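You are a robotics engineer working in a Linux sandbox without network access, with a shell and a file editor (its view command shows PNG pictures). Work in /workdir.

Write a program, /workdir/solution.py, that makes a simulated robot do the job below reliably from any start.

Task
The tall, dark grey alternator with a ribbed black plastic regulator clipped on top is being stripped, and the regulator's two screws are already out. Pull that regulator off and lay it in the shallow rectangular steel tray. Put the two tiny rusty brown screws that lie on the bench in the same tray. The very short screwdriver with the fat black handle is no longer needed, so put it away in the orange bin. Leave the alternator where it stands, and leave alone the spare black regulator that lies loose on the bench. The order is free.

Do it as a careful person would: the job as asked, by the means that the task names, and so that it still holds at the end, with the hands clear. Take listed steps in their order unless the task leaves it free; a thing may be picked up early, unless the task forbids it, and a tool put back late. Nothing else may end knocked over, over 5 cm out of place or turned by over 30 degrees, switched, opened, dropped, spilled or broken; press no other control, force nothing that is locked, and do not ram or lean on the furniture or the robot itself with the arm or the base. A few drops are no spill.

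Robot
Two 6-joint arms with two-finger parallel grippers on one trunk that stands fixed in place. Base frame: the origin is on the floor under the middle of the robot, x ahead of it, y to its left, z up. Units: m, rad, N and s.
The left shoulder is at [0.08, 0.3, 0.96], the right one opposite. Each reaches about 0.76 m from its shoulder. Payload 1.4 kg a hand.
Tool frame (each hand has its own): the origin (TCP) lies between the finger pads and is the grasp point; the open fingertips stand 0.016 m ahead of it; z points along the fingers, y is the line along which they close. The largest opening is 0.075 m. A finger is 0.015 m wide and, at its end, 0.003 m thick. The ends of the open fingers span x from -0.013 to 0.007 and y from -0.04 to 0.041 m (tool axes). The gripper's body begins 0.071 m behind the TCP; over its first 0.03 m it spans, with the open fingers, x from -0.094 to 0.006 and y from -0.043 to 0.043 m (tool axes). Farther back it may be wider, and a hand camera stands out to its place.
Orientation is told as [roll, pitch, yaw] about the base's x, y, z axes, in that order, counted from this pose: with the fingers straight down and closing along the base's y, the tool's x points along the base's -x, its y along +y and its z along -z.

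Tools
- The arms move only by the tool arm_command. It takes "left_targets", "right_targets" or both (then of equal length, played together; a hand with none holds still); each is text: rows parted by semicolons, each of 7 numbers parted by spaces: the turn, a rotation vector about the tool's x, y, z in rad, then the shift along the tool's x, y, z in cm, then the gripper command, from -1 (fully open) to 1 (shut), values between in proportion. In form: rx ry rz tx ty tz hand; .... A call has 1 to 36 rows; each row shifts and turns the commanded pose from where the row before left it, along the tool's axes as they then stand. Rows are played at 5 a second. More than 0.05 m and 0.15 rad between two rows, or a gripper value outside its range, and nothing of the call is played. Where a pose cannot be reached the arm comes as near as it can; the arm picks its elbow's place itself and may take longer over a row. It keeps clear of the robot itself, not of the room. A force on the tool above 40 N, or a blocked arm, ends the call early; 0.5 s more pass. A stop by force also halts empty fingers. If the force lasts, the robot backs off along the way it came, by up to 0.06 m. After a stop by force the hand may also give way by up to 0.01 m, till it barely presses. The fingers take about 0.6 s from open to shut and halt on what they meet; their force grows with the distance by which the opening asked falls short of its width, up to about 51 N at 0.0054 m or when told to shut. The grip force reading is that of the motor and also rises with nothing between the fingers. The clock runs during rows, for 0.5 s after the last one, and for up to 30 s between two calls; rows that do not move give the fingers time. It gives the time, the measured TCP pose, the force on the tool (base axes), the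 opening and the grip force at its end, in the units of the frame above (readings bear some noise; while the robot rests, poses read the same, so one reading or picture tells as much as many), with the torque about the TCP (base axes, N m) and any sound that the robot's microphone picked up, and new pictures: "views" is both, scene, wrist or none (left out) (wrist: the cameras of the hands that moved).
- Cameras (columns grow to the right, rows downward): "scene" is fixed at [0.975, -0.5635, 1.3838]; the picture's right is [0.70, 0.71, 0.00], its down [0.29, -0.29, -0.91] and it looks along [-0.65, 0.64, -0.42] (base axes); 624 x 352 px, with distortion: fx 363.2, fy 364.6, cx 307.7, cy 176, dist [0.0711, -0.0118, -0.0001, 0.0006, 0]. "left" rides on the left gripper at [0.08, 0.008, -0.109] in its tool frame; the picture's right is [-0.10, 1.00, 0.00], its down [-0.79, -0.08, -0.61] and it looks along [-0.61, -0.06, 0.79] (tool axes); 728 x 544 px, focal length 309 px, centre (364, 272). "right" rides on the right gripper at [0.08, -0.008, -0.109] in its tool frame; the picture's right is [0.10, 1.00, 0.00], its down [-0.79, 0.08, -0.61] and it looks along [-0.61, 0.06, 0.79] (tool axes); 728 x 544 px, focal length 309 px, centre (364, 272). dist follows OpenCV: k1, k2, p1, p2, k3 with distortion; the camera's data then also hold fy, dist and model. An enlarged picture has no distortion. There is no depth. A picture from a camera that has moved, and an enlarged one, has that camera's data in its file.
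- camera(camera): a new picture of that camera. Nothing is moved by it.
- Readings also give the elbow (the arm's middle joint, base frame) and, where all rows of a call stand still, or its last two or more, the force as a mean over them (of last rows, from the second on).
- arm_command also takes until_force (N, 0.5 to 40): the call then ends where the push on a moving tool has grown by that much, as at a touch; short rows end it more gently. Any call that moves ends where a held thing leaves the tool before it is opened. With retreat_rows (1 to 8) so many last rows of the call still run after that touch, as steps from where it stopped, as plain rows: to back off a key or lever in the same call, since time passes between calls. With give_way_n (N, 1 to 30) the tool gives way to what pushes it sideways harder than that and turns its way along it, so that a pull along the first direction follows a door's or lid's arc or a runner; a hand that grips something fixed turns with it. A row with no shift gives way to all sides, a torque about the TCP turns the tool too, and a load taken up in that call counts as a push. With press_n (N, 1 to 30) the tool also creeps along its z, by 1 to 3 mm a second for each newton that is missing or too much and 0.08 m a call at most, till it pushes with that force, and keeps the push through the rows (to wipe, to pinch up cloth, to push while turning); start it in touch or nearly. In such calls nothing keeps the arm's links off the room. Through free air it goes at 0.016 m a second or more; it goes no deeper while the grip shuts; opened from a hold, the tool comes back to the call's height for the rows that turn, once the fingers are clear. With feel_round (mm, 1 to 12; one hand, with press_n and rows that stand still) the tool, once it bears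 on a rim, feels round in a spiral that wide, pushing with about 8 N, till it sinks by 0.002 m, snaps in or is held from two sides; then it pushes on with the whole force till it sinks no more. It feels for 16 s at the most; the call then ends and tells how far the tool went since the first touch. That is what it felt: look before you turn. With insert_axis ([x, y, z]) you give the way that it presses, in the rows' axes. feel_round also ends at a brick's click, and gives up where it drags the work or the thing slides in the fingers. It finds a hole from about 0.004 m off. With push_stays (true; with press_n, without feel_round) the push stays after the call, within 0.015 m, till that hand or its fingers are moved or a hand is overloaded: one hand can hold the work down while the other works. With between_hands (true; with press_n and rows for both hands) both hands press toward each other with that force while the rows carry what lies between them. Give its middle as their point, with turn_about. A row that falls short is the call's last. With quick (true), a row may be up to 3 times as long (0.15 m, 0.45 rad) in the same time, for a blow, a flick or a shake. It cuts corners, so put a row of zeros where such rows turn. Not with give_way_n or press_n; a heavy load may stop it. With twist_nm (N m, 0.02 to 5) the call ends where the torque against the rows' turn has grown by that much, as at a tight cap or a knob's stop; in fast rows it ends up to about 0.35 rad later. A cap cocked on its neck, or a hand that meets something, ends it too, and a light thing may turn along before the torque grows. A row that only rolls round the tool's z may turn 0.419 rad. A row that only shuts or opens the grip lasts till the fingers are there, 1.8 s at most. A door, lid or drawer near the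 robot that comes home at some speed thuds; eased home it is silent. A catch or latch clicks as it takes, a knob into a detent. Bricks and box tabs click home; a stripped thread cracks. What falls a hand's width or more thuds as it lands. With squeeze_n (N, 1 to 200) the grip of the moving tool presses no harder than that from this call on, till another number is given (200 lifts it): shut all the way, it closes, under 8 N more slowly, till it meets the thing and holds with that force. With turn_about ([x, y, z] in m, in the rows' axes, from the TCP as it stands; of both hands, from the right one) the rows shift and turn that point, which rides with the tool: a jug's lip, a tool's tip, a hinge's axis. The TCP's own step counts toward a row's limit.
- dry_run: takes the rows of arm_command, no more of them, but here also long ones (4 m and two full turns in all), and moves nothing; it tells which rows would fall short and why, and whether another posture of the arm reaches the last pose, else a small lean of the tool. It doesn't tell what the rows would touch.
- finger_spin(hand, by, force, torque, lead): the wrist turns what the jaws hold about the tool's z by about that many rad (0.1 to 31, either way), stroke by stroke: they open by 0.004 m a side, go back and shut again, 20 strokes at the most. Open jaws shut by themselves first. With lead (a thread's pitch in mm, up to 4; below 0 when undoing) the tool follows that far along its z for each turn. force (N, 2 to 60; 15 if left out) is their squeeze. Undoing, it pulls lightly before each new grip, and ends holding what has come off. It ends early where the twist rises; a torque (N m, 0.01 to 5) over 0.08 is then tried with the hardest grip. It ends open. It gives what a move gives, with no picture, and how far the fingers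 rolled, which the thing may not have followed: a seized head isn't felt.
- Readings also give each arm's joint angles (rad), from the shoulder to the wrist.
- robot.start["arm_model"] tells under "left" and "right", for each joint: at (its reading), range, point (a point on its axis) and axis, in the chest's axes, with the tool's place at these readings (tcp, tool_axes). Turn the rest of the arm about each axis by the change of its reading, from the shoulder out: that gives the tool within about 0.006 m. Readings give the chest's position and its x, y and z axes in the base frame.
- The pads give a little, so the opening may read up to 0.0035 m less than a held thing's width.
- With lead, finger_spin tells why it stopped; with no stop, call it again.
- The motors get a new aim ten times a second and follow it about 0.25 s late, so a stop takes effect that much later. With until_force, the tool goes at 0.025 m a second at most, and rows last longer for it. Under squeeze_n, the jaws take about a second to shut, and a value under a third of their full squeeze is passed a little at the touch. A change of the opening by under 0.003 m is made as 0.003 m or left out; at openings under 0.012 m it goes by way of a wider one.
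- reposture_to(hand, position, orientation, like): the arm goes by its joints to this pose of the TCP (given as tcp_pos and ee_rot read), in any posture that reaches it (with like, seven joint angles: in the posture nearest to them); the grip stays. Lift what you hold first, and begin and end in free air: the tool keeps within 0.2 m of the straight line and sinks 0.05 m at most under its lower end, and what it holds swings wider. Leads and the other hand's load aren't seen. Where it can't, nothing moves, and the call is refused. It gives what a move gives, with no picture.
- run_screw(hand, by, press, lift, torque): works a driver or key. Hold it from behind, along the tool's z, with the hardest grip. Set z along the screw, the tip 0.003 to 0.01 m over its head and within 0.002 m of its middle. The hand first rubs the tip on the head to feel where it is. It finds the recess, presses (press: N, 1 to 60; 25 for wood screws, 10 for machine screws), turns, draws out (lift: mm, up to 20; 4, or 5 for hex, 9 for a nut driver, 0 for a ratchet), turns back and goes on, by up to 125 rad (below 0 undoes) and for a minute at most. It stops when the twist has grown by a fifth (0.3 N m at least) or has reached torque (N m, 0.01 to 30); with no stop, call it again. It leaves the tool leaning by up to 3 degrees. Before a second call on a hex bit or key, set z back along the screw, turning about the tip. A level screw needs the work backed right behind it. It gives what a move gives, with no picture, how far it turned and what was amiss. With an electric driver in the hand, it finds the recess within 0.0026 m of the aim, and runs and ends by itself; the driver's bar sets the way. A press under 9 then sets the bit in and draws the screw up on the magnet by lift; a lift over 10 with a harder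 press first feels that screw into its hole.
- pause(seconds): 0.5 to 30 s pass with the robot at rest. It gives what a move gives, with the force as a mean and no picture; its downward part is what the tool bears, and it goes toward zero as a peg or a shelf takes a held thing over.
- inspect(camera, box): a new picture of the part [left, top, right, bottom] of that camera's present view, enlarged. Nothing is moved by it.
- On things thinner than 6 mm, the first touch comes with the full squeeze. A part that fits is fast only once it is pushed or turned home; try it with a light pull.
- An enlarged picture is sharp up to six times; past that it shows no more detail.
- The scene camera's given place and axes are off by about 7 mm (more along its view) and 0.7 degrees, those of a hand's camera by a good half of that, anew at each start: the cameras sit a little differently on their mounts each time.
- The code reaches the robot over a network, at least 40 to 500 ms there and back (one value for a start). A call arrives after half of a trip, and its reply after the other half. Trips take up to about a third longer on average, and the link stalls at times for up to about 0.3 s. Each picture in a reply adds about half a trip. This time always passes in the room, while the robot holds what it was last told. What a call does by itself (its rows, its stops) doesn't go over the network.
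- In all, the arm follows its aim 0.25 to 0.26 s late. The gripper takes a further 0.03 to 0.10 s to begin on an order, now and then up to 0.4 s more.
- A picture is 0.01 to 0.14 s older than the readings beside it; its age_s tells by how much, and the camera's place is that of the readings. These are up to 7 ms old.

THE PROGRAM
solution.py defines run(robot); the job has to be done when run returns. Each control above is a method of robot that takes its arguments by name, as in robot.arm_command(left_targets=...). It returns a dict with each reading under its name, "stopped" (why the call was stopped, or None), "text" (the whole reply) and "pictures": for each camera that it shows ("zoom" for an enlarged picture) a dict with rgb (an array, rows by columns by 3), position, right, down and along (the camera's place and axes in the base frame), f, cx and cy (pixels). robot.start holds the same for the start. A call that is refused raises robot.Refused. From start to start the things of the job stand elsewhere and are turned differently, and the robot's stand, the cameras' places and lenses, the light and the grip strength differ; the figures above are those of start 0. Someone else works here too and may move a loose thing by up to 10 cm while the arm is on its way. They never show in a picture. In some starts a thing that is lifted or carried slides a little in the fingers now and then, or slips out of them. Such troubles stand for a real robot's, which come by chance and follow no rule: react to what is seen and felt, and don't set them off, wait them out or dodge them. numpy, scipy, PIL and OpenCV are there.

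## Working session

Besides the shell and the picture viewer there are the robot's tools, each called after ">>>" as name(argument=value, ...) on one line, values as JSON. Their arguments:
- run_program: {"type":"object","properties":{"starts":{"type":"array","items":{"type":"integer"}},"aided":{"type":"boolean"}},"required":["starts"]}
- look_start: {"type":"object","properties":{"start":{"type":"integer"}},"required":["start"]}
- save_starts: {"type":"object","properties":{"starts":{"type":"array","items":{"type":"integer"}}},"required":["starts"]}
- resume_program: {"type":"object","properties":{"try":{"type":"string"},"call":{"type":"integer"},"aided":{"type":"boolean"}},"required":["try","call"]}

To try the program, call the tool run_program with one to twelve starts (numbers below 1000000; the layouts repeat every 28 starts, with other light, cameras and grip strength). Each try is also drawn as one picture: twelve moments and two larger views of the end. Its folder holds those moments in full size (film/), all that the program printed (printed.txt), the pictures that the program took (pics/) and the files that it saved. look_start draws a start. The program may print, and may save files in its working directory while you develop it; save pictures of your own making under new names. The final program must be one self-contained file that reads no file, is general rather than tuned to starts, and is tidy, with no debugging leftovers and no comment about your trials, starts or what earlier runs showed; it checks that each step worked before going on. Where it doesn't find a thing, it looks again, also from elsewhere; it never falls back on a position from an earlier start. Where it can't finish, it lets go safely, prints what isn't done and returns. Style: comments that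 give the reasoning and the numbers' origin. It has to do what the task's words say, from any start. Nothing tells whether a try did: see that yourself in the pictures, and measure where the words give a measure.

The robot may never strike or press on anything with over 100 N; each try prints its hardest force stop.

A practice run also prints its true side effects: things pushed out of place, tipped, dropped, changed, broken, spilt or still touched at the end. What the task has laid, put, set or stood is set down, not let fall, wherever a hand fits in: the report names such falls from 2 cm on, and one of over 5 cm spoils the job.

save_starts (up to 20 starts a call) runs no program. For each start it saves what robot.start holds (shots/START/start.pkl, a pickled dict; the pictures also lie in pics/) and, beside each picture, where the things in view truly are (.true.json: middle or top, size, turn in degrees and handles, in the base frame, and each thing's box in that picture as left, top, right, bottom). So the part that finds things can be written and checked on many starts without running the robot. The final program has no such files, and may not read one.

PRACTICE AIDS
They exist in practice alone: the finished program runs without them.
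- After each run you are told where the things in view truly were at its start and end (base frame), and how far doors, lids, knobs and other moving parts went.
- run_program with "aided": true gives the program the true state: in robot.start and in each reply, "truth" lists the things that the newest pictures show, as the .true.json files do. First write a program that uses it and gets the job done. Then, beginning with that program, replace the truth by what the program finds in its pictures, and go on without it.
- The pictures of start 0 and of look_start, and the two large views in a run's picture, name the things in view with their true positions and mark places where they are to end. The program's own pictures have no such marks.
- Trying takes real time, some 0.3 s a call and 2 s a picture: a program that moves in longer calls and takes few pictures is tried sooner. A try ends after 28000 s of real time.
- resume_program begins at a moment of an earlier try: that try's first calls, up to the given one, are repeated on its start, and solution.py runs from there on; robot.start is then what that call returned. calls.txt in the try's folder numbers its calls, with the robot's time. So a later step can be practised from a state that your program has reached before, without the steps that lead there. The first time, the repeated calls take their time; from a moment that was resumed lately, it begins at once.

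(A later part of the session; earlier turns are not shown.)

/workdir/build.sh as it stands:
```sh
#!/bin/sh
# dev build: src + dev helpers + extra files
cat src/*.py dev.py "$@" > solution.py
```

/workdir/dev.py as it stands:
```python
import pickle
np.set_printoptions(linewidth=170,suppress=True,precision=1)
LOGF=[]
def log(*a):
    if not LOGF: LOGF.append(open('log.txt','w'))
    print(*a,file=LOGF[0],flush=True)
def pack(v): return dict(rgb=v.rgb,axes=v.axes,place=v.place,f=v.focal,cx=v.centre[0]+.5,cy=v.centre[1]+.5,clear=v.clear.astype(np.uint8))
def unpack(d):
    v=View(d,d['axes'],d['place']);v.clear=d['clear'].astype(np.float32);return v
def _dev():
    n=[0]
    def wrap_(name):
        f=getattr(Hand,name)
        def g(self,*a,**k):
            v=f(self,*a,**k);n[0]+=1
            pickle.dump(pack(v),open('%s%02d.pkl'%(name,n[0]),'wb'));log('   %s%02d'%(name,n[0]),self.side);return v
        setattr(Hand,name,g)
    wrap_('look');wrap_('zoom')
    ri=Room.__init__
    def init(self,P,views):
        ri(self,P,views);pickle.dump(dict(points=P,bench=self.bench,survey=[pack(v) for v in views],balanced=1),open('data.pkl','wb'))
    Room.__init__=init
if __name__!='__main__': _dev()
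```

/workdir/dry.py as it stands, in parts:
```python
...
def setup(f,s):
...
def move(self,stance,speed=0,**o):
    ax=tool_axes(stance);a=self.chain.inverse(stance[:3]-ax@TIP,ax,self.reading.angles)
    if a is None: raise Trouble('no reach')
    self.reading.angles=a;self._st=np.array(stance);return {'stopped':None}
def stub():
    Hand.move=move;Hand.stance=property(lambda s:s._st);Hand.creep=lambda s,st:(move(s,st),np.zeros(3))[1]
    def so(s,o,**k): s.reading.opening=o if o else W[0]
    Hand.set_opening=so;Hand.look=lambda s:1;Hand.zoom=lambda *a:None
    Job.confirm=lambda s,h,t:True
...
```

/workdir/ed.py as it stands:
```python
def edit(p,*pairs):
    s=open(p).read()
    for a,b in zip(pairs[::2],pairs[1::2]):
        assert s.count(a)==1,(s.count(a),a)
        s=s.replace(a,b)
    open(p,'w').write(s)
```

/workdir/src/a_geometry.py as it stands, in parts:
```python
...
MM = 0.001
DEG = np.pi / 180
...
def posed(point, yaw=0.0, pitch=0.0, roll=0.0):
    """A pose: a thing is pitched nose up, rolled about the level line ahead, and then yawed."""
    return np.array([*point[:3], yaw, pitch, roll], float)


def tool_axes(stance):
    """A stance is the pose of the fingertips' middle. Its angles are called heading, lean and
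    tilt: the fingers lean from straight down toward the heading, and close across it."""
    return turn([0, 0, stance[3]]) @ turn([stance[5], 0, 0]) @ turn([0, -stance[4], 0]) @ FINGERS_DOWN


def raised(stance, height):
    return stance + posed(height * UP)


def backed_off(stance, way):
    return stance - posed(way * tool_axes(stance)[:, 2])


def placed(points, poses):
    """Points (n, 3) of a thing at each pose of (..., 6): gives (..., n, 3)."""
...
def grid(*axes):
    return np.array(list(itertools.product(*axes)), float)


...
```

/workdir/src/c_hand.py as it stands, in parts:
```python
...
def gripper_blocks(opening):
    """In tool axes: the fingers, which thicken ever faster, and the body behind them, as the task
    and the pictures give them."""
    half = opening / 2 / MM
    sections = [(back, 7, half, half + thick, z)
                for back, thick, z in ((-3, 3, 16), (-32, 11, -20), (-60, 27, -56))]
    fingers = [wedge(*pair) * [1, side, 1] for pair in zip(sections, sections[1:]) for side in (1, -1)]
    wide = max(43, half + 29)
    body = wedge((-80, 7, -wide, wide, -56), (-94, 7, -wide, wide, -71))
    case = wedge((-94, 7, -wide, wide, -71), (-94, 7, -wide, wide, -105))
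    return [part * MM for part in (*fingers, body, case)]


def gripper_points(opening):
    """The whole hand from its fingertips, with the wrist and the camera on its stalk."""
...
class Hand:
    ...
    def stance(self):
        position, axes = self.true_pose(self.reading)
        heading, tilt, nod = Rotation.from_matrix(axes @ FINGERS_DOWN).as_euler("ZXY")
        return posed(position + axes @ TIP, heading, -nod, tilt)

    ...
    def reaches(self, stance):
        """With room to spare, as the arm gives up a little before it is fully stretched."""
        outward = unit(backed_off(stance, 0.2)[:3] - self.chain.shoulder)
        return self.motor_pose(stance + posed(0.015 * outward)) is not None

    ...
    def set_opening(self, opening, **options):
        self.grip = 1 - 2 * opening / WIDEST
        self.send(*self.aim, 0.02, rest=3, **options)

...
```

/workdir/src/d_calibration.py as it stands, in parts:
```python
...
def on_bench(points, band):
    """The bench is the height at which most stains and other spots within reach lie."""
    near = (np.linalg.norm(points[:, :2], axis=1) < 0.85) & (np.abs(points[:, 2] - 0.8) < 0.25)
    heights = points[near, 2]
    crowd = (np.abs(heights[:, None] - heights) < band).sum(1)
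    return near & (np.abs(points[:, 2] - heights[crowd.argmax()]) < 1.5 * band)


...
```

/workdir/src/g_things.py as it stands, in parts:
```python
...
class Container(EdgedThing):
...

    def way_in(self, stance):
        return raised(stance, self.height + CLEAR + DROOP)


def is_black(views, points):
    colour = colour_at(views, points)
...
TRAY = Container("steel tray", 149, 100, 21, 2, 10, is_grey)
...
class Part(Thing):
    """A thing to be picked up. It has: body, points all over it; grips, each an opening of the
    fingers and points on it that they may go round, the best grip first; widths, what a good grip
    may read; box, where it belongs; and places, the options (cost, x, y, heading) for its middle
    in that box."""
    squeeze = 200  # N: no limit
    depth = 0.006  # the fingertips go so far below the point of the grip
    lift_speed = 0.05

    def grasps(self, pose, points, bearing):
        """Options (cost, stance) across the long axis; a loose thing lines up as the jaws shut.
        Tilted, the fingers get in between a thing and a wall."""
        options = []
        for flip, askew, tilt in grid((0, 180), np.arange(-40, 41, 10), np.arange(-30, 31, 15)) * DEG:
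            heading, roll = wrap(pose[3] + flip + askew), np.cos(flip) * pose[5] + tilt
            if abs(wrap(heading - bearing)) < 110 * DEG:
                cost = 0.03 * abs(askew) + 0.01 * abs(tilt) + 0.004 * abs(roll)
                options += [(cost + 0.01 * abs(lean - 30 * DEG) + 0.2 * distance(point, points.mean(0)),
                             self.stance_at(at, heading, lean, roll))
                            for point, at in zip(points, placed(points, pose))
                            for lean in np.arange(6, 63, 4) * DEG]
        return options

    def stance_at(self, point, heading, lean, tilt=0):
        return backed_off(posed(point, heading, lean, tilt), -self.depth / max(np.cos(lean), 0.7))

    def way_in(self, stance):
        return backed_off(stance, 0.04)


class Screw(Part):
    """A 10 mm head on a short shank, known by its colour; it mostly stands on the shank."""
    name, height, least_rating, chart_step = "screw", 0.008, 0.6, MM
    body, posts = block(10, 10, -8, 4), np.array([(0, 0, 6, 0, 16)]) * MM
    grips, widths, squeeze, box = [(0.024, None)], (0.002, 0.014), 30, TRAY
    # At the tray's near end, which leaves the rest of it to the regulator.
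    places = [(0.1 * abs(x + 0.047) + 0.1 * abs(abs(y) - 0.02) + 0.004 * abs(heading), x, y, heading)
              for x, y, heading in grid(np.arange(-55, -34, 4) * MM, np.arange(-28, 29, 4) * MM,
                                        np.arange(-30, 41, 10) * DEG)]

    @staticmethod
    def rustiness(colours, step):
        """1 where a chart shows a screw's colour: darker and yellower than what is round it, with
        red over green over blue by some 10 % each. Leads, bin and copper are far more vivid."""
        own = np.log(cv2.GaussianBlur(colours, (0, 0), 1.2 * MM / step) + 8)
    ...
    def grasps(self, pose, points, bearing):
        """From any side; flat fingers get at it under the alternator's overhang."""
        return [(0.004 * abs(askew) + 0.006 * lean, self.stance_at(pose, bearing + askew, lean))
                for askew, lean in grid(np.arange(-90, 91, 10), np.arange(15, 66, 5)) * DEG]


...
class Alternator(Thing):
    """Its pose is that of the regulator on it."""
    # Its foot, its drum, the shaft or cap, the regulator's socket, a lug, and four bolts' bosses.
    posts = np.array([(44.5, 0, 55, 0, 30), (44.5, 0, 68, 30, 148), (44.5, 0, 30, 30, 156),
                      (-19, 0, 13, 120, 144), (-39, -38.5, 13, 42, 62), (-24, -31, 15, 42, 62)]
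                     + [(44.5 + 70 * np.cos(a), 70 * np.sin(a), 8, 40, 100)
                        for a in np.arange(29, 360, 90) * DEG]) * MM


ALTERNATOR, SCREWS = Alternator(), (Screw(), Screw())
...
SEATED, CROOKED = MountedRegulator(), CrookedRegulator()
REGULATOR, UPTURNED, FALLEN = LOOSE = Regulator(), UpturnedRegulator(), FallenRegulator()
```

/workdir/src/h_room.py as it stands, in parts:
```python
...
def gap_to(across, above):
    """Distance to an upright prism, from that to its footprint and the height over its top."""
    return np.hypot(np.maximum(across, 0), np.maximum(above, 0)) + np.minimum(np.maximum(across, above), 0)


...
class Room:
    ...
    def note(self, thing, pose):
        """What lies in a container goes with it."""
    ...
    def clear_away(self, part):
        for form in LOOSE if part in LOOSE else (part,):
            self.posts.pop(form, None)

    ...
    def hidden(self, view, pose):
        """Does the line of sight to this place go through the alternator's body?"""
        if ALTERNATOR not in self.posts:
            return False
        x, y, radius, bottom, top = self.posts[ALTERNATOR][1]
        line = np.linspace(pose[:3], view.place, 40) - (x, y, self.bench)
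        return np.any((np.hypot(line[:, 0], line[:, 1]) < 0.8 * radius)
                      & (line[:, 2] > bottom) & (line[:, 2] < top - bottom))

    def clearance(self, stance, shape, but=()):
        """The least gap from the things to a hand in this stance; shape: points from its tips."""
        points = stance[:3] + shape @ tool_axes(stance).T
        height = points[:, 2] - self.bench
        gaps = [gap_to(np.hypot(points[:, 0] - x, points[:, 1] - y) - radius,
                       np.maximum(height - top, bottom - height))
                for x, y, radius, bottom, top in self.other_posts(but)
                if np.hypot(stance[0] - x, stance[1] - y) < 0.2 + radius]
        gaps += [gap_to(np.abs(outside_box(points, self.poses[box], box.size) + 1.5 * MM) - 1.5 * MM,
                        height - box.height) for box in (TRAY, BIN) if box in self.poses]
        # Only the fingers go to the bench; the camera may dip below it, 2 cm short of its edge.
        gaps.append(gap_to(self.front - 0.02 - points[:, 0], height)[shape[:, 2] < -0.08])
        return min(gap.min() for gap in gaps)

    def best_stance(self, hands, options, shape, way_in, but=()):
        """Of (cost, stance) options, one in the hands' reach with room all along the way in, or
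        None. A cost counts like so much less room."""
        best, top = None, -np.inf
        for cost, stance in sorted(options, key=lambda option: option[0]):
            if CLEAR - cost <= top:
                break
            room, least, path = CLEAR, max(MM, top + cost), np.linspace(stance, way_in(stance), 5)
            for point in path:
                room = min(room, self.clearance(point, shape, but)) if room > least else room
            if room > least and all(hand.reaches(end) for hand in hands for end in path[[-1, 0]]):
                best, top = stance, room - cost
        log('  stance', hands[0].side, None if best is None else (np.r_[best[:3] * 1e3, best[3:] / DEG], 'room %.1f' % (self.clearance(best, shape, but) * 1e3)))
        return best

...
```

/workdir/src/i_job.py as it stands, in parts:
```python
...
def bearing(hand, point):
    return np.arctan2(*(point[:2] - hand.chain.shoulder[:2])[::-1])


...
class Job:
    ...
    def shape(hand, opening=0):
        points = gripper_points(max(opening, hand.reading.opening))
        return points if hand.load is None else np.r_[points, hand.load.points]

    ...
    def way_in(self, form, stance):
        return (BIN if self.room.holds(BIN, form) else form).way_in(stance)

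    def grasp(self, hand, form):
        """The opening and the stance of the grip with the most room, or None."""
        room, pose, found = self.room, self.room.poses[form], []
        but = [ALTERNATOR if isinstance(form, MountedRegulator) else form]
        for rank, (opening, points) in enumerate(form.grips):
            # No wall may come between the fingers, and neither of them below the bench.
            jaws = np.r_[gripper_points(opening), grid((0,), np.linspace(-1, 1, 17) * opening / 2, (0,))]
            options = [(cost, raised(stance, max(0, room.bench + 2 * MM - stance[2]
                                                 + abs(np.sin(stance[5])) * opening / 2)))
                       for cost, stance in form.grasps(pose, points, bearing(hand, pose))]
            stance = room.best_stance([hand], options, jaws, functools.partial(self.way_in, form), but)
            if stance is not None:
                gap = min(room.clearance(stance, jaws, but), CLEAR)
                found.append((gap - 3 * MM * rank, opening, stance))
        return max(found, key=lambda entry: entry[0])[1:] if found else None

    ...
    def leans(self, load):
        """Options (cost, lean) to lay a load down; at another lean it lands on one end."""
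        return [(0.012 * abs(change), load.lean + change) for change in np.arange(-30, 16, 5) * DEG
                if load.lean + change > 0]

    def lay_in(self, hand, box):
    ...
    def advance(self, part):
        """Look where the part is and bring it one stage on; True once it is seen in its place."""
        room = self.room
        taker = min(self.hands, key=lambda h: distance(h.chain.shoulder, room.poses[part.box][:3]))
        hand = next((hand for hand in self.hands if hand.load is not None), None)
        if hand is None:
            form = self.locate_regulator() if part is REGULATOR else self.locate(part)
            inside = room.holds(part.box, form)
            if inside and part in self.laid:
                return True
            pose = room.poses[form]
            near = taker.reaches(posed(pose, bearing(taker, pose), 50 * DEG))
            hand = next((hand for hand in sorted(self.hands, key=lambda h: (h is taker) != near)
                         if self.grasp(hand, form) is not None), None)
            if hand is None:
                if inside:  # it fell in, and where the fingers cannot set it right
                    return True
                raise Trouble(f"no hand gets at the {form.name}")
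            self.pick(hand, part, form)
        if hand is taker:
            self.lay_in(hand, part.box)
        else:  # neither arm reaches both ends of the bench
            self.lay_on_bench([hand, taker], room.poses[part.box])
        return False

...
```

View /workdir/v/a.png

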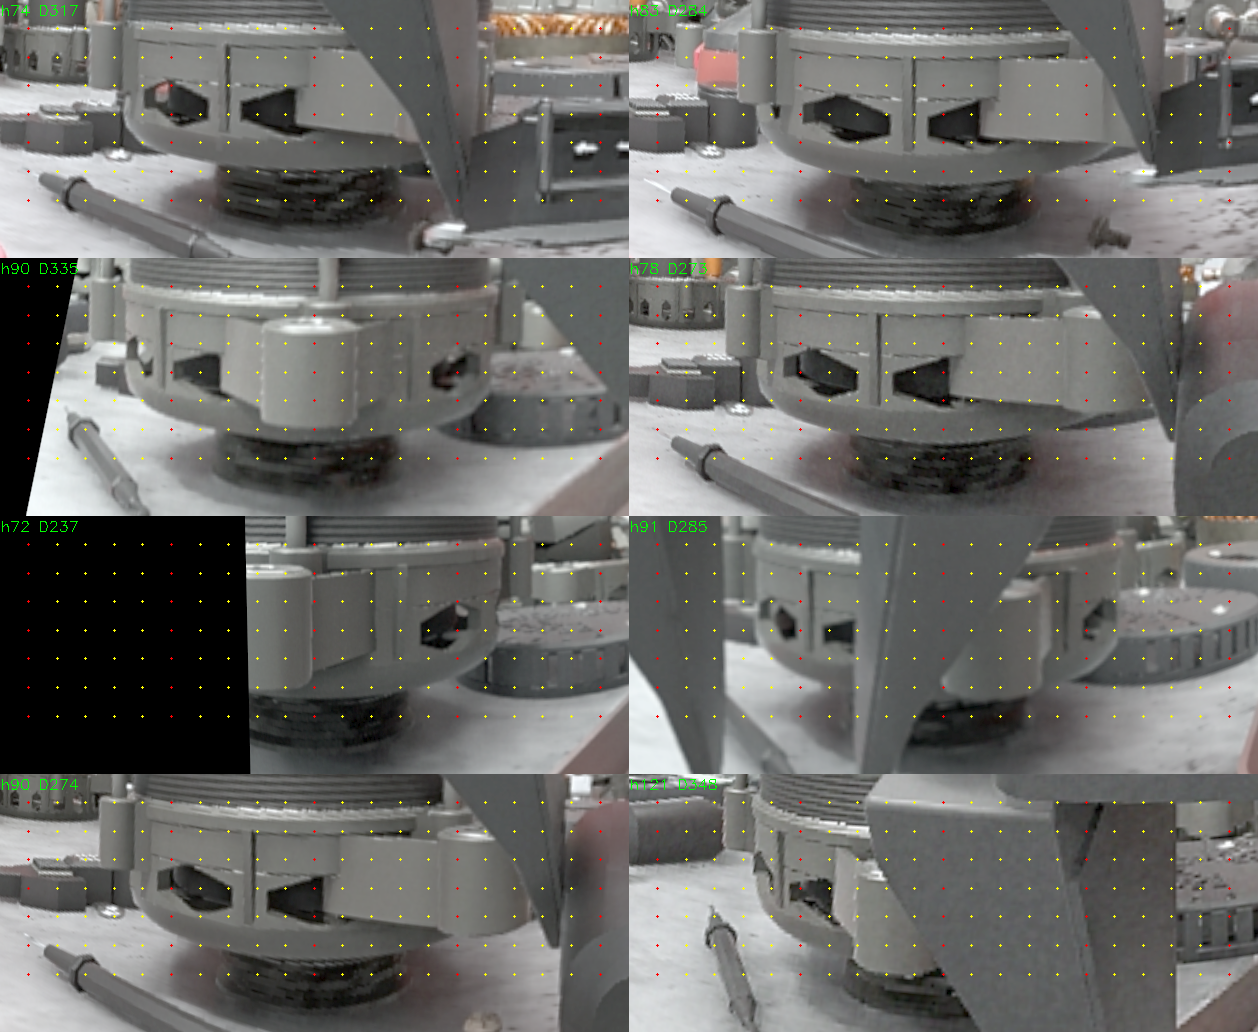

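```bash
cd /workdir; python3 - <<'E'
from ed import edit
edit('src/g_things.py','''    # Its foot, its drum, the shaft or cap, the regulator's socket, a lug, and four bolts' bosses.
    posts = np.array([(44.5, 0, 55, 0, 30), (44.5, 0, 68, 30, 148), (44.5, 0, 30, 30, 156),
                      (-19, 0, 13, 120, 144), (-39, -38.5, 13, 42, 62), (-24, -31, 15, 42, 62)]
                     + [(44.5 + 70 * np.cos(a), 70 * np.sin(a), 8, 40, 100)
                        for a in np.arange(29, 360, 90) * DEG]) * MM
''','''    # Its drum, which rounds off to the pulley that it stands on; the shaft or cap; the regulator's
    # socket; a lug with its web; and four bolts' bosses.
    posts = np.array([(44.5, 0, radius, bottom, top) for radius, bottom, top in
                      ((67, 34, 148), (61, 28, 34), (54, 23, 28), (32, 0, 23), (30, 148, 156))]
                     + [(-19, 0, 13, 120, 144), (-39, -39.5, 12, 35, 59), (-22, -31, 15, 35, 59)]
                     + [(44.5 + 70 * np.cos(a), 70 * np.sin(a), 8, 44, 100)
                        for a in np.arange(29, 360, 90) * DEG]) * MM
''',
'''        """From any side; flat fingers get at it under the alternator's overhang."""
        return [(0.004 * abs(askew) + 0.006 * lean, self.stance_at(pose, bearing + askew, lean))
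                for askew, lean in grid(np.arange(-90, 91, 10), np.arange(15, 66, 5)) * DEG]
''','''        """From any side; under the alternator's overhang with flat fingers and their very tips."""
        angles = grid(np.arange(-90, 91, 10), np.arange(15, 86, 5), (-25, 0, 25)) * DEG
        return [(0.004 * abs(askew) + 0.006 * lean + 0.01 * abs(tilt) + 1.5 * short,
                 backed_off(self.stance_at(pose, bearing + askew, lean, tilt), short))
                for askew, lean, tilt in angles for short in (0, 0.004, 0.007)]
''',
'''    def way_in(self, stance):
        return backed_off(stance, 0.04)
''','''    def way_in(self, stance):
        """Along the fingers, but flat ones too come from above."""
        along = tool_axes(posed(stance, stance[3], min(stance[4], 55 * DEG), stance[5]))[:, 2]
        return stance - posed(0.04 * along)
''',
'''    grips, widths, squeeze, box = [(0.024, None)], (0.002, 0.014), 30, TRAY
''','''    grips, widths, squeeze, box = [(0.024, None)], (0.002, 0.014), 30, TRAY
    most_tip = 70 * DEG
''',
'''    lift_speed = 0.05
''','''    most_tip = 30 * DEG  # so far from level it may be laid down
    lift_speed = 0.05
''')
edit('src/h_room.py','''        x, y, radius, bottom, top = self.posts[ALTERNATOR][1]
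''','''        x, y, radius, bottom, top = self.posts[ALTERNATOR][0]
''')
edit('src/c_hand.py','''((-3, 3, 16), (-32, 11, -20), (-60, 27, -56))''','''((-3, 3, 16), (-27, 11, -20), (-60, 27, -56))''')
edit('src/i_job.py','''        return [(0.012 * abs(change), load.lean + change) for change in np.arange(-30, 16, 5) * DEG
                if load.lean + change > 0]
''','''        return [(0.006 * abs(change) / load.part.most_tip, load.lean + change)
                for change in np.arange(-load.part.most_tip, 16 * DEG, 5 * DEG) if load.lean + change > 0]
''',
'''            options = [(cost, raised(stance, max(0, room.bench + 2 * MM - stance[2]
                                                 + abs(np.sin(stance[5])) * opening / 2)))
''','''            options = [(cost, raised(stance, max(0, room.bench - stance[2] + np.abs(
                tool_axes(stance)[2, :2]) @ (0.005, opening / 2))))
''',
'''            near = taker.reaches(posed(pose, bearing(taker, pose), 50 * DEG))
''','''            near = taker.reaches(posed(pose, bearing(taker, pose), 65 * DEG))
''')
E
cat > t26.py <<'E'
exec(open('dry.py').read().split("if __name__")[0])
log=lambda *a:None
stub();s=int(sys.argv[1]);job=setup(sorted(glob.glob(f'runs/*_start{s}/data.pkl'))[-1],s);room=job.room
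for p in SCREWS: room.clear_away(p)
ax=np.array(room.posts[ALTERNATOR][0][:2]);print('axis',ax*1e3,'front',room.front,'yaw',room.poses[ALTERNATOR][3]/DEG)
S=SCREWS[0]
for r in (95,80,69,55):
  for a in (170,195,217,230,250,275):
    room.note(S,posed((*(ax+r*MM*np.array([np.cos(a*DEG),np.sin(a*DEG)])),room.bench+.008)));t0=time.time();o=[]
    for h in job.hands[::-1]:
        g=job.grasp(h,S)
        if g:
            st=g[1];o.append('%s h%.0f l%.0f t%.0f in%.0f gap%.1f'%(h.side,*st[3:]/DEG,(st[:3]-room.poses[S][:3])@tool_axes(st)[:,2]*1e3,room.clearance(st,gripper_points(g[0]),[S])*1e3));break
    print(r,a,o,'%.0fs'%(time.time()-t0),flush=True)
E
(timeout 570 python3 t26.py 15 > /tmp/o15.txt 2>&1 & timeout 570 python3 t26.py 2 > /tmp/o2.txt 2>&1; wait); paste /tmp/o15.txt /tmp/o2.txt | expand -t 60
```

```text
axis [631.4  42.1] front 0.48939398008790547 yaw 11.499999999999996                                                     axis [522.2  37.9] front 0.3863275928339327 yaw 12.50000000000001
95 170 ['right h37 l60 t0 in8 gap11.5'] 0s                  95 170 ['right h34 l60 t0 in8 gap13.3'] 1s
95 195 ['right h-7 l60 t0 in8 gap12.7'] 1s                  95 195 ['right h0 l60 t0 in8 gap12.1'] 1s
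95 217 ['right h10 l85 t0 in9 gap8.5'] 2s                   95 217 ['right h16 l85 t0 in9 gap9.3'] 1s
95 230 ['right h78 l40 t-25 in4 gap1.1'] 3s                 95 230 ['right h13 l85 t0 in5 gap3.1'] 3s
95 250 ['right h45 l45 t0 in7 gap1.1'] 2s                   95 250 ['right h-10 l25 t25 in3 gap1.1'] 2s
95 275 [] 6s                                                95 275 [] 6s
80 170 ['right h-4 l55 t0 in8 gap12.1'] 1s                  80 170 ['right h3 l60 t0 in8 gap12.6'] 1s
80 195 ['right h-17 l75 t0 in9 gap12.0'] 1s                 80 195 ['right h-11 l75 t0 in9 gap12.5'] 1s
80 217 ['right h10 l85 t0 in5 gap2.4'] 3s                   80 217 ['right h-14 l85 t0 in9 gap1.3'] 3s
80 230 [] 6s                                                80 230 [] 6s
80 250 ['right h46 l50 t0 in8 gap2.1'] 2s                   80 250 ['right h-9 l15 t25 in3 gap1.4'] 2s
80 275 ['right h14 l40 t25 in4 gap1.7'] 2s                  80 275 ['right h9 l15 t25 in3 gap1.7'] 2s
69 170 ['right h-5 l80 t0 in9 gap11.1'] 1s                  69 170 ['right h-8 l80 t0 in9 gap11.6'] 1s
69 195 ['right h-7 l80 t0 in9 gap7.9'] 1s                   69 195 ['right h-1 l85 t0 in9 gap9.1'] 1s
69 217 [] 6s                                                69 217 ['left h-17 l85 t0 in2 gap1.8'] 6s
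69 230 [] 6s                                                69 230 [] 6s
69 250 [] 6s                                                69 250 [] 7s
69 275 [] 6s                                                69 275 [] 6s
55 170 ['right h4 l80 t0 in5 gap3.1'] 4s                    55 170 ['right h0 l85 t0 in9 gap3.1'] 3s
55 195 ['right h2 l80 t0 in5 gap1.1'] 3s                    55 195 ['right h-2 l85 t0 in9 gap2.0'] 3s
55 217 [] 6s                                                55 217 [] 6s
55 230 [] 6s                                                55 230 [] 6s
55 250 [] 6s                                                55 250 [] 6s
55 275 [] 6s                                                55 275 [] 7s
```

```bash
cd /workdir; cat exp_res.py; sed -n 1,60p runs/020_start15/calls.txt | cut -c1-110 | tail -42; ls shots | tr '\n' ' '
```

```text
def run(robot):
    if 'arm_model' not in robot.start: robot.start['arm_model']=pickle.load(open('/workdir/shots/7/start.pkl','rb'))['arm_model']
    job=Job(robot)
    for h in job.hands: h.set_opening(.075)
    job.prepare();room=job.room;hand=job.hands[1]
    job.locate(SCREWDRIVER);pose=room.poses[SCREWDRIVER];print(pose*1e3,room.poses[BIN]*1e3)
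    best=[]
    for op in (.034,.04,.046):
      sh=gripper_points(op)
      for x,y,turned,lean,dz in grid(np.arange(0,31,6)*MM,(-.005,0,.005),np.arange(-30,41,10)*DEG,np.arange(8,40,4)*DEG,(0,.004)):
        if op<.028+2*abs(y)+.015*abs(np.tan(turned)): continue
        st=raised(SCREWDRIVER.stance_at(placed([(x,y,0)],pose)[0],pose[3]+turned,lean),dz)
        pts=st[:3]+sh@tool_axes(st).T;low=pts[:,2]<room.bench+BIN.height
        over=outside_box(pts[low],room.poses[BIN],BIN.size-.005).max()
        best.append((over,op,st,x,y,turned/DEG,lean/DEG))
    best.sort(key=lambda b:b[0])
    b=next(b for b in best if hand.reaches(b[2]) and hand.motor_pose(raised(b[2],.075)));print(b)
    hand.set_opening(b[1]);st=b[2];top=raised(st,.075)
    job.travel(hand,top);hand.creep(top);print(job.go_in(hand,st,top));hand.set_opening(0,squeeze_n=200);print(hand.reading.opening)
    hand.load=Load(SCREWDRIVER,SCREWDRIVER.body,pose,hand.stance);room.clear_away(SCREWDRIVER)
    hand.move(raised(top,.015),.04);print(hand.reading.opening);hand.look()
    job.lay_in(hand,BIN);job.park()
19 74.2 s arm_command
20 74.5 s camera
21 76.6 s arm_command
22 76.8 s camera
23 79.0 s arm_command
24 79.3 s camera
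25 81.9 s arm_command
26 83.5 s arm_command
27 83.7 s camera
28 84.6 s inspect
29 86.5 s arm_command
30 88.8 s arm_command
31 89.0 s camera
32 91.2 s arm_command
33 91.4 s camera
34 93.6 s arm_command
35 93.8 s camera
36 96.2 s arm_command
37 97.9 s arm_command
38 98.1 s camera
39 100.6 s arm_command
40 100.8 s camera
41 103.2 s arm_command
42 103.4 s camera
43 107.7 s arm_command
44 108.0 s camera
45 110.2 s arm_command
46 110.5 s camera
47 112.8 s arm_command
48 113.0 s camera
49 115.9 s arm_command
50 116.1 s camera
51 118.3 s arm_command
52 118.5 s camera
53 120.9 s arm_command
54 121.1 s camera
55 123.8 s arm_command
56 126.4 s arm_command
57 126.6 s camera
58 127.5 s inspect
59 129.7 s arm_command
60 130.8 s arm_command
0 1 10 11 12 13 14 15 16 17 18 19 2 20 21 22 23 24 25 26 27 28 29 3 30 31 32 33 34 35 36 37 38 39 4 5 6 7 8 9 
```

```bash
cd /workdir; cat > t27.py <<'E'
exec(open('dry.py').read().split("if __name__")[0])
log=lambda *a:None
stub();s=15;job=setup(sorted(glob.glob(f'runs/*_start{s}/data.pkl'))[-1],s);room=job.room
for p in SCREWS: room.clear_away(p)
# alternator from the lug fit
P=room.poses[SEATED];lug=placed([(-.042,-.0412,0)],P)[0];print('lug',lug*1e3)
room.note(ALTERNATOR,posed((.586,.030,1.015),11.3*DEG));print(np.array(room.posts[ALTERNATOR][6])*1e3)
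S=SCREWS[0];pose=posed((.5725,-.012,room.bench+.006));room.note(S,pose);res=[]
for op in (.024,.016):
  sh=gripper_points(op)
  for h,l,t,d in grid(np.arange(-60,101,10),np.arange(30,91,6),(-30,-15,0,15,30),(0,3)):
    st=backed_off(posed(pose,h*DEG,l*DEG,t*DEG),-d*MM);st=raised(st,max(0,room.bench-st[2]+np.abs(tool_axes(st)[2,:2])@(.005,op/2)))
    res.append((room.clearance(st,sh,[S])*1e3,op*1e3,h,l,t,d,(st[2]-room.bench)*1e3,st))
res.sort(key=lambda r:-r[0])
for r in res[:22]: print(np.array(r[:-1]),[h.reaches(r[-1]) for h in job.hands])
E
python3 t27.py
```

```text
lug [ 554.8  -15.5 1014.3]
[555.5 -16.4  12.   35.   59. ]
[ 3. 24. 10. 84.  0.  0.  6.] [True, True]
[ 1.4 24.   0.  84.   0.   0.   6. ] [True, True]
[ 1.2 24.  10.  84.   0.   3.   5.7] [True, True]
[  1.  24. -10.  90.   0.   0.   6.] [True, True]
[  1.  24. -10.  90.   0.   3.   6.] [True, True]
[ 1. 24.  0. 90.  0.  0.  6.] [True, True]
[ 1. 24.  0. 90.  0.  3.  6.] [True, True]
[ 1. 24. 10. 90.  0.  0.  6.] [True, True]
[ 1. 24. 10. 90.  0.  3.  6.] [True, True]
[  1.  16. -10.  90.   0.   0.   6.] [True, True]
[  1.  16. -10.  90.   0.   3.   6.] [True, True]
[ 1. 16.  0. 90.  0.  0.  6.] [True, True]
[ 1. 16.  0. 90.  0.  3.  6.] [True, True]
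[ 1. 16. 10. 90.  0.  0.  6.] [True, True]
[ 1. 16. 10. 90.  0.  3.  6.] [True, True]
[  1.  24. -10.  84.   0.   0.   6.] [True, True]
[ 0.9 24.  10.  78.   0.   0.   6. ] [True, True]
[  0.8  24.  -10.   84.   15.    0.    7.9] [True, True]
[  0.8  24.  -10.   84.   15.    3.    7.9] [True, True]
[ 0.7 24.  20.  78.   0.   0.   6. ] [True, True]
[  0.7  24.  -10.   84.    0.    3.    5.7] [True, True]
[ 0.7 24.   0.  84.   0.   3.   5.7] [True, True]
```

```bash
cd /workdir; cat > t28.py <<'E'
exec(open('load.py').read())
im=np.full((500,1300,3),255,np.uint8)
for s,dx,dy in ((2,-.05,0),(4,-.05,-.05),(6,.05,0),(10,-.05,.05)):
    D=pickle.load(open(f'runs/009_start{s}/data.pkl','rb'));P=D['points'];B=P[on_bench(P,MM)];b=np.median(B[:,2]);f=np.percentile(B[:,0],2)
    print(s,len(P),b,f)
    for x,y,z in P:
        if -.2<x-f<.2 and -.4<z-b<.05 and abs(y-dy)<.45:
            col=(0,0,255) if -.15<y-dy<.1 else (200,150,0)
            cv2.circle(im,(int(200+(x-f)*1e3),int(60-(z-b)*1e3)),1,col,-1)
            if x-f<.03 and z-b<-.005: cv2.circle(im,(int(850-(y-dy)*1e3),int(60-(z-b)*1e3)),2,(0,0,255) if x<f-.005 else (0,160,0),-1)
for k in range(0,401,50): cv2.line(im,(k,0),(k,10),0,1);cv2.line(im,(0,60+k),(10,60+k),0,1)
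cv2.line(im,(200,0),(200,500),(200,200,200),1);cv2.line(im,(850,0),(850,500),(200,200,200),1)
cv2.imwrite('v/a.png',im)
E
python3 t28.py; grep -h -A8 -i drawer shots/0/pics/*.true.json | head -30
```

```text
2 812 0.8825087031311029 0.38721758039706566
4 863 0.8801444273255397 0.39019116687331074
6 730 0.8752214251930939 0.4893426974775447
10 688 0.8770090173583495 0.39124328665086966
```

View /workdir/v/a.png

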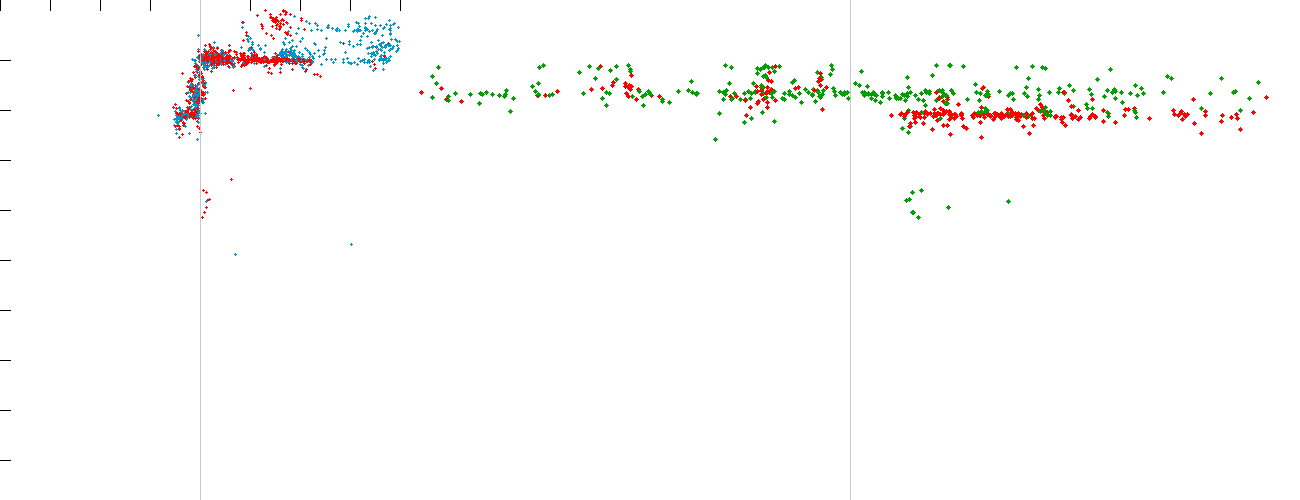

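```bash
cd /workdir; python3 - <<'E'
from ed import edit
edit('src/h_room.py','''    def clearance(self, stance, shape, but=()):
        """The least gap from the things to a hand in this stance; shape: points from its tips."""
''','''    def clearance(self, stance, shape, but=(), brush=0):
        """The least gap from the things to a hand in this stance; shape: points from its tips.
        It may brush the posts by so much, but never a wall, which it would land on."""
''',
'''        gaps = [gap_to(np.hypot(points[:, 0] - x, points[:, 1] - y) - radius,
                       np.maximum(height - top, bottom - height))
''','''        gaps = [gap_to(np.hypot(points[:, 0] - x, points[:, 1] - y) - radius,
                       np.maximum(height - top, bottom - height)) + brush
''',
'''        # Only the fingers go to the bench; the camera may dip below it, 2 cm short of its edge.
        gaps.append(gap_to(self.front - 0.02 - points[:, 0], height)[shape[:, 2] < -0.08])
''','''        # Only the fingers go to the bench. The camera may dip below it, short of the drawer's pull.
        gaps.append(gap_to(self.front - 0.022 - points[:, 0], height)[shape[:, 2] < -0.08])
''',
'''    def best_stance(self, hands, options, shape, way_in, but=()):''','''    def best_stance(self, hands, options, shape, way_in, *leeway):''',
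'''self.clearance(point, shape, but)) if''','''self.clearance(point, shape, *leeway)) if''',
'''self.clearance(best, shape, but) * 1e3''','''self.clearance(best, shape, *leeway) * 1e3''')
edit('src/i_job.py','''        but = [ALTERNATOR if isinstance(form, MountedRegulator) else form]
''','''        leeway = [ALTERNATOR if isinstance(form, MountedRegulator) else form], 4 * MM
''','''functools.partial(self.way_in, form), but)''','''functools.partial(self.way_in, form), *leeway)''',
'''room.clearance(stance, jaws, but)''','''room.clearance(stance, jaws, *leeway)''')
edit('src/g_things.py','min(stance[4], 55 * DEG)','min(stance[4], 65 * DEG)')
E
cat > exp_res.py <<'E'

# dev: resume harness; res.txt = "start [only-name]"
_run0=run
def run(robot):
    a=open('/workdir/res.txt').read().split()
    if 'arm_model' not in robot.start: robot.start['arm_model']=pickle.load(open('/workdir/shots/%s/start.pkl'%a[0],'rb'))['arm_model']
    pr=Job.prepare
    def prepare(job):
        for h in job.hands:
            h.move(raised(h.stance,.03)) if h.stance[2]<1.0 else None
            h.set_opening(.075)
        pr(job)
        if 'fallen' in a: job.room.poses[REGULATOR]=job.room.poses[TRAY]+posed((-.03,.04,0))
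    Job.prepare=prepare
    if len(a)>1:
        pa=Job.put_away
        Job.put_away=lambda s,p:pa(s,p) if p.name==a[1] else None
    _run0(robot)
E
echo "15 screw" > res.txt; ./build.sh exp_res.py
```

```text
(no output)
```

>>> resume_program(try="020_start15", call=40)

```text
start 15: the program ran to its end; ended at 982 s after 418 calls; force stops 0; side effects: none; picture: runs/021_start15/film.png
truly, at the start (base frame, m): worn regulator middle [0.598, 0.036, 1.022], turned -78.0 degrees; steel parts tray top [0.61, -0.125, 0.883], turned 0.0 degrees; regulator screw middle [0.509, -0.112, 0.886], turned -130.0 degrees; steel parts tray middle [0.61, -0.125, 0.891], turned 0.0 degrees; regulator screw middle [0.515, -0.077, 0.886], turned -129.0 degrees; stubby screwdriver middle [0.645, 0.237, 0.896], turned -90.0 degrees; orange parts bin middle [0.59, -0.25, 0.915], turned 0.0 degrees; red test lead middle [0.501, 0.185, 0.831]; black test lead middle [0.501, 0.154, 0.806]; red test probe middle [0.534, 0.151, 0.885], turned -22.0 degrees; red tool tin middle [0.571, 0.413, 0.892], turned -19.0 degrees; cross-peen hammer middle [0.56, -0.535, 0.894], turned -102.0 degrees; multimeter dial middle [0.653, 0.312, 0.915], turned to 0.0 degrees (shut -100.0, open 100.0); red tin lid middle [0.591, 0.469, 0.892], turned to 180.0 degrees (shut 0.0, open 180.0); digital multimeter middle [0.662, 0.313, 0.901], turned -86.0 degrees; black test probe middle [0.569, 0.089, 0.885], turned -26.0 degrees
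truly, at the end (base frame, m): worn regulator middle [0.601, 0.035, 1.022], turned -76.0 degrees; steel parts tray top [0.61, -0.125, 0.883], turned 0.0 degrees; regulator screw middle [0.564, -0.142, 0.89], turned -132.0 degrees; steel parts tray middle [0.61, -0.125, 0.891], turned 0.0 degrees; regulator screw middle [0.577, -0.008, 0.884], turned -63.0 degrees; stubby screwdriver middle [0.645, 0.237, 0.896], turned -90.0 degrees; orange parts bin middle [0.59, -0.25, 0.915], turned 0.0 degrees; red test probe middle [0.534, 0.151, 0.885], turned -22.0 degrees; red test lead middle [0.502, 0.185, 0.831]; red tool tin middle [0.571, 0.413, 0.892], turned -19.0 degrees; cross-peen hammer middle [0.56, -0.535, 0.894], turned -102.0 degrees; black test lead middle [0.5, 0.166, 0.802]; multimeter dial middle [0.653, 0.312, 0.915], turned to 0.0 degrees (shut -100.0, open 100.0); red tin lid middle [0.591, 0.469, 0.892], turned to 180.0 degrees (shut 0.0, open 180.0); black test probe middle [0.573, 0.091, 0.886], turned -44.0 degrees; digital multimeter middle [0.662, 0.313, 0.901], turned -86.0 degrees
truly, parts that move: multimeter dial turns from -100 (shut) to 100 (open) degrees: 0 at the start, 0 to 0 on the way, 0 at the end; red tin lid turns from 0 (shut) to 180 (open) degrees: 180 at the start, 180 to 180 on the way, 180 at the end; small bench drawer slides from 0 (shut) to 320 (open) mm: 0 at the start, 0 to 0 on the way, 0 at the end; wrench direction switch slides from -3 (shut) to 3 (open) mm: -3 at the start, -3 to -3 on the way, -3 at the end; wrench socket turns from 0 (shut) to 360 (open) degrees: 0 at the start, 0 to 0 on the way, 0 at the end; wrench trigger slides from 0 (shut) to 7 (open) mm: -0 at the start, -0 to -0 on the way, -0 at the end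; battery release button slides from 0 (shut) to 2 (open) mm: -0 at the start, -0 to -0 on the way, -0 at the end
Not done: the screw into the steel tray: the fingers shut to 31.7 mm at the screw.
```

```bash
cd /workdir; grep -v -e 'find steel' -e 'find orange' runs/021_start15/log.txt | sed -n '8,95p' | cut -c1-150
```

```text
  stance right (array([ 485.2, -141.9,  985.6,   52.8,   20. ,    0. ]), 'room 51.2')
   step right [ 485.2 -141.9  985.6   52.8   20.     0. ] [ 1.  -3.  -0.4] 74.7 [-10.7  -4.   -6.3]
   look01 right
  stance right (array([ 473.3, -126.6,  985.6,   22.8,   20. ,    0. ]), 'room 58.4')
   step right [ 473.3 -126.6  985.6   22.8   20.     0. ] [ 1.3 -0.4 -7.5] 74.7 [4.8 1.8 3.3]
   look02 right
  stance right (array([ 470.7, -107.3,  985.6,   -7.2,   20. ,    0. ]), 'room 78.0')
   step right [ 470.7 -107.3  985.6   -7.2   20.     0. ] [-0.2 -0.8 -0.3] 74.7 [-3.9 -3.  -2.7]
   look03 right
  find screw 3 1.15 [ 508 -112  882] [0 0 0] | 0.28 [ 586 -186  882] [0 0 0] | 0.27 [581 -78 882] [0 0 0]
  stance right (array([ 510.2, -111.9,  876.2,    2.8,   20. ,    0. ]), 'room 12.9')
  stance right (array([ 510.2, -111.9,  876.2,    2.8,   20. ,    0. ]), 'room 12.9')
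   step right [ 496.5 -112.6  913.8    2.8   20.     0. ] [-0.2  1.2  5.9] 23.7 [2. 0. 2.]
   look04 right
   zoom05 right
  find screw 1 1.20 [ 509 -112  882] [0 0 0] | 0.58 [ 549 -179  882] [0 0 0] | 0.55 [ 575 -185  882] [0 0 0]
   sideways 0.1
   creep [  2.7  -2.9 -13.2] [-0.1 -2.  -5.2] [0.8 0.2 1.3]
   creep [ 0.5 -0.7 -8.2] [ 0.  -2.5 -4.1] [3.5 2.8 1.7]
   creep [-0.9  0.4 -4.3] [-0.9 -2.1 -5.1] [0.  0.6 1.6]
   creep [-0.1  0.7 -0.7] [-1.  -1.6 -5.4] [1.1 0.2 2.7]
  grip 8.7 [3.  1.2 3.7]
   lift [ 0.8 -0.4  0.4] 8.7 [-6.  -2.6 -1.7]
  stance right (array([ 563.2, -142.9,  880.1,    0.2,   25.4,    0. ]), 'room 13.1')
   step right [ 563.2 -142.9  923.1    0.2   25.4    0. ] [-1.1  3.9 -0.8] 8.7 [-11.6  -3.3  -3.8]
   look06 right
   step right [ 563.2 -142.9  923.1    0.2   25.4    0. ] [-1.   3.8 -0.6] 8.7 [-7.2 -1.3 -1.5]
   creep [ 2.9 -3.1 -2.6] [ 2.2 -1.7  5.1] [4.6 2.  1.3]
   creep [ 1.1 -0.1 -2.9] [ 2.9 -1.4  2.9] [ 1.6 -0.1 -0.5]
   creep [-0.2 -0.4 -3. ] [ 2.7 -1.9  0.2] [-1.3 -0.2  1. ]
   creep [-2.2 -0.6 -3.1] [ 0.6 -2.3 -2.5] [-6.7 -1.6 -0.1]
   creep [-2.5 -0.3  0.4] [-1.6 -2.7 -2.3] [7.1 2.9 3.5]
   creep [-2.4 -0.2  0.3] [-3.5 -3.2 -1.9] [6.1 2.6 2.7]
   creep [-2.3 -0.2  0.2] [-5.5 -3.3 -1.7] [6.4 2.1 2.7]
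   step right [ 563.2 -142.9  923.1    0.2   25.4    0. ] [-1.  -1.  -0.5] 18.9 [-5.1 -1.6 -1.4]
== screw
  stance right (array([ 531.1, -177. ,  981.9,   47.4,   25. ,    0. ]), 'room 37.7')
   step right [ 531.1 -177.   981.9   47.4   25.     0. ] [-1.6  2.6 -9.7] 18.9 [-10.   -1.5  -5. ]
   look07 right
  stance right (array([ 518.3, -156.7,  981.9,   17.4,   25. ,    0. ]), 'room 37.7')
   step right [ 518.3 -156.7  981.9   17.4   25.     0. ] [ 0.5 -0.8 -8.7] 74.5 [4.2 1.2 0.6]
   look08 right
  stance right (array([ 517.3, -132.6,  981.9,  -12.6,   25. ,    0. ]), 'room 47.5')
   step right [ 517.3 -132.6  981.9  -12.6   25.     0. ] [-0.1 -1.8 -0.1] 74.5 [-10.5  -5.4  -4.9]
   look09 right
  find screw 3 1.26 [ 566 -142  882] [0 0 0] | 0.37 [679 -76 882] [0 0 0] | 0.26 [645 -77 882] [0 0 0]
== screw
  stance right (array([539.3, -61.5, 972.3,  59.8,  35. ,   0. ]), 'room 55.1')
   step right [539.3 -61.5 972.3  59.8  35.    0. ] [-0.3  0.2 -0.7] 74.5 [-12.2  -2.7  -6.3]
   look10 right
  stance right (array([523.3, -34.3, 977.5,  29.8,  30. ,   0. ]), 'room 44.6')
   step right [523.3 -34.3 977.5  29.8  30.    0. ] [ 2.  -0.9  0.1] 74.5 [8.1 4.2 3.6]
   look11 right
  stance right (array([507.9,  -6.8, 972.3,  -0.2,  35. ,   0. ]), 'room 37.2')
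   step right [507.9  -6.8 972.3  -0.2  35.    0. ] [ 1.2 -0.8 -1.8] 74.5 [-9.7 -8.2 -5.2]
   look12 right
  find screw 3 0.45 [572 -11 882] [0 0 0] | 0.24 [667 -12 882] [0 0 0] | 0.22 [641 -77 882] [0 0 0]
   step right [ 350.3 -297.7 1073.1   -1.9   22.5   -0.8] [ 0.8  2.2 -6.5] 74.5 [2.5 0.4 0.4]
  find screw 14 0.89 [571  -8 882] [0 0 0] | 0.46 [476  96 882] [0 0 0] | 0.34 [640 -76 882] [0 0 0]
  stance right (array([539.2, -62.5, 972.3,  59.7,  35. ,   0. ]), 'room 55.5')
   step right [539.2 -62.5 972.3  59.7  35.    0. ] [ 1.2 -5.2 -0.1] 74.5 [-8.4 -3.6 -3.6]
   look13 right
  stance right (array([523.2, -35.3, 977.5,  29.7,  30. ,   0. ]), 'room 45.0')
   step right [523.2 -35.3 977.5  29.7  30.    0. ] [ 1.5 -1.1  2.5] 74.5 [-0.2 -0.1 -0.6]
   look14 right
  stance right (array([507.9,  -7.7, 972.3,  -0.3,  35. ,   0. ]), 'room 37.1')
   step right [507.9  -7.7 972.3  -0.3  35.    0. ] [ 1.7 -1.1 -2.8] 74.5 [ 1.3  0.1 -0.1]
   look15 right
  find screw 3 0.68 [571 -10 882] [0 0 0] | 0.19 [731  33 882] [0 0 0] | 0.17 [683 -77 882] [0 0 0]
  stance right (array([575.4,  -9.3, 881. ,   9.6,  75. ,   0. ]), 'room 2.7')
  stance right (array([575.4,  -9.3, 881. ,   9.6,  75. ,   0. ]), 'room 2.7')
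  route 34 3
   step right [527.3 -33.2 917.1   6.8  63.9   0. ] [ 1.   1.8 -7.3] 23.7 [ 7.4  5.3 -0.3]
   step right [535.6 -34.9 897.9   9.6  75.    0. ] [-0.7  3.6  2.9] 23.7 [-3.2 -1.4  3.5]
   step right [539.6 -15.3 897.9   9.6  75.    0. ] [ 0.2 -1.3 -1.4] 23.7 [-4.1 -5.3  1. ]
   look16 right
   zoom17 right
  find screw 1 0.39 [525  14 882] [0 0 0] | 0.32 [496 -24 882] [0 0 0] | 0.03 [510   5 882] [0 0 0]
  stance right (array([539. , -64.4, 972.3,  59.6,  35. ,   0. ]), 'room 56.2')
  route 23 2
   step right [529.7 -23.8 908.2  17.4  68.5  -0.1] [ 0.4  3.1 -5.6] 23.7 [ 1.8  2.5 -2.2]
   step right [539.  -64.4 972.3  59.6  35.    0. ] [-1.4  0.7 -0.4] 23.7 [-13.9  -4.3  -4.9]
   look18 right
  stance right (array([523.2, -37.1, 977.5,  29.6,  30. ,   0. ]), 'room 45.9')
   step right [523.2 -37.1 977.5  29.6  30.    0. ] [ 1.7 -0.   1.6] 74.5 [0.6 0.3 0.2]
   look19 right
  stance right (array([507.9,  -9.5, 972.3,  -0.4,  35. ,   0. ]), 'room 37.0')
   step right [507.9  -9.5 972.3  -0.4  35.    0. ] [ 1.6 -2.  -4.7] 74.5 [-3.9 -3.9 -2.6]
```

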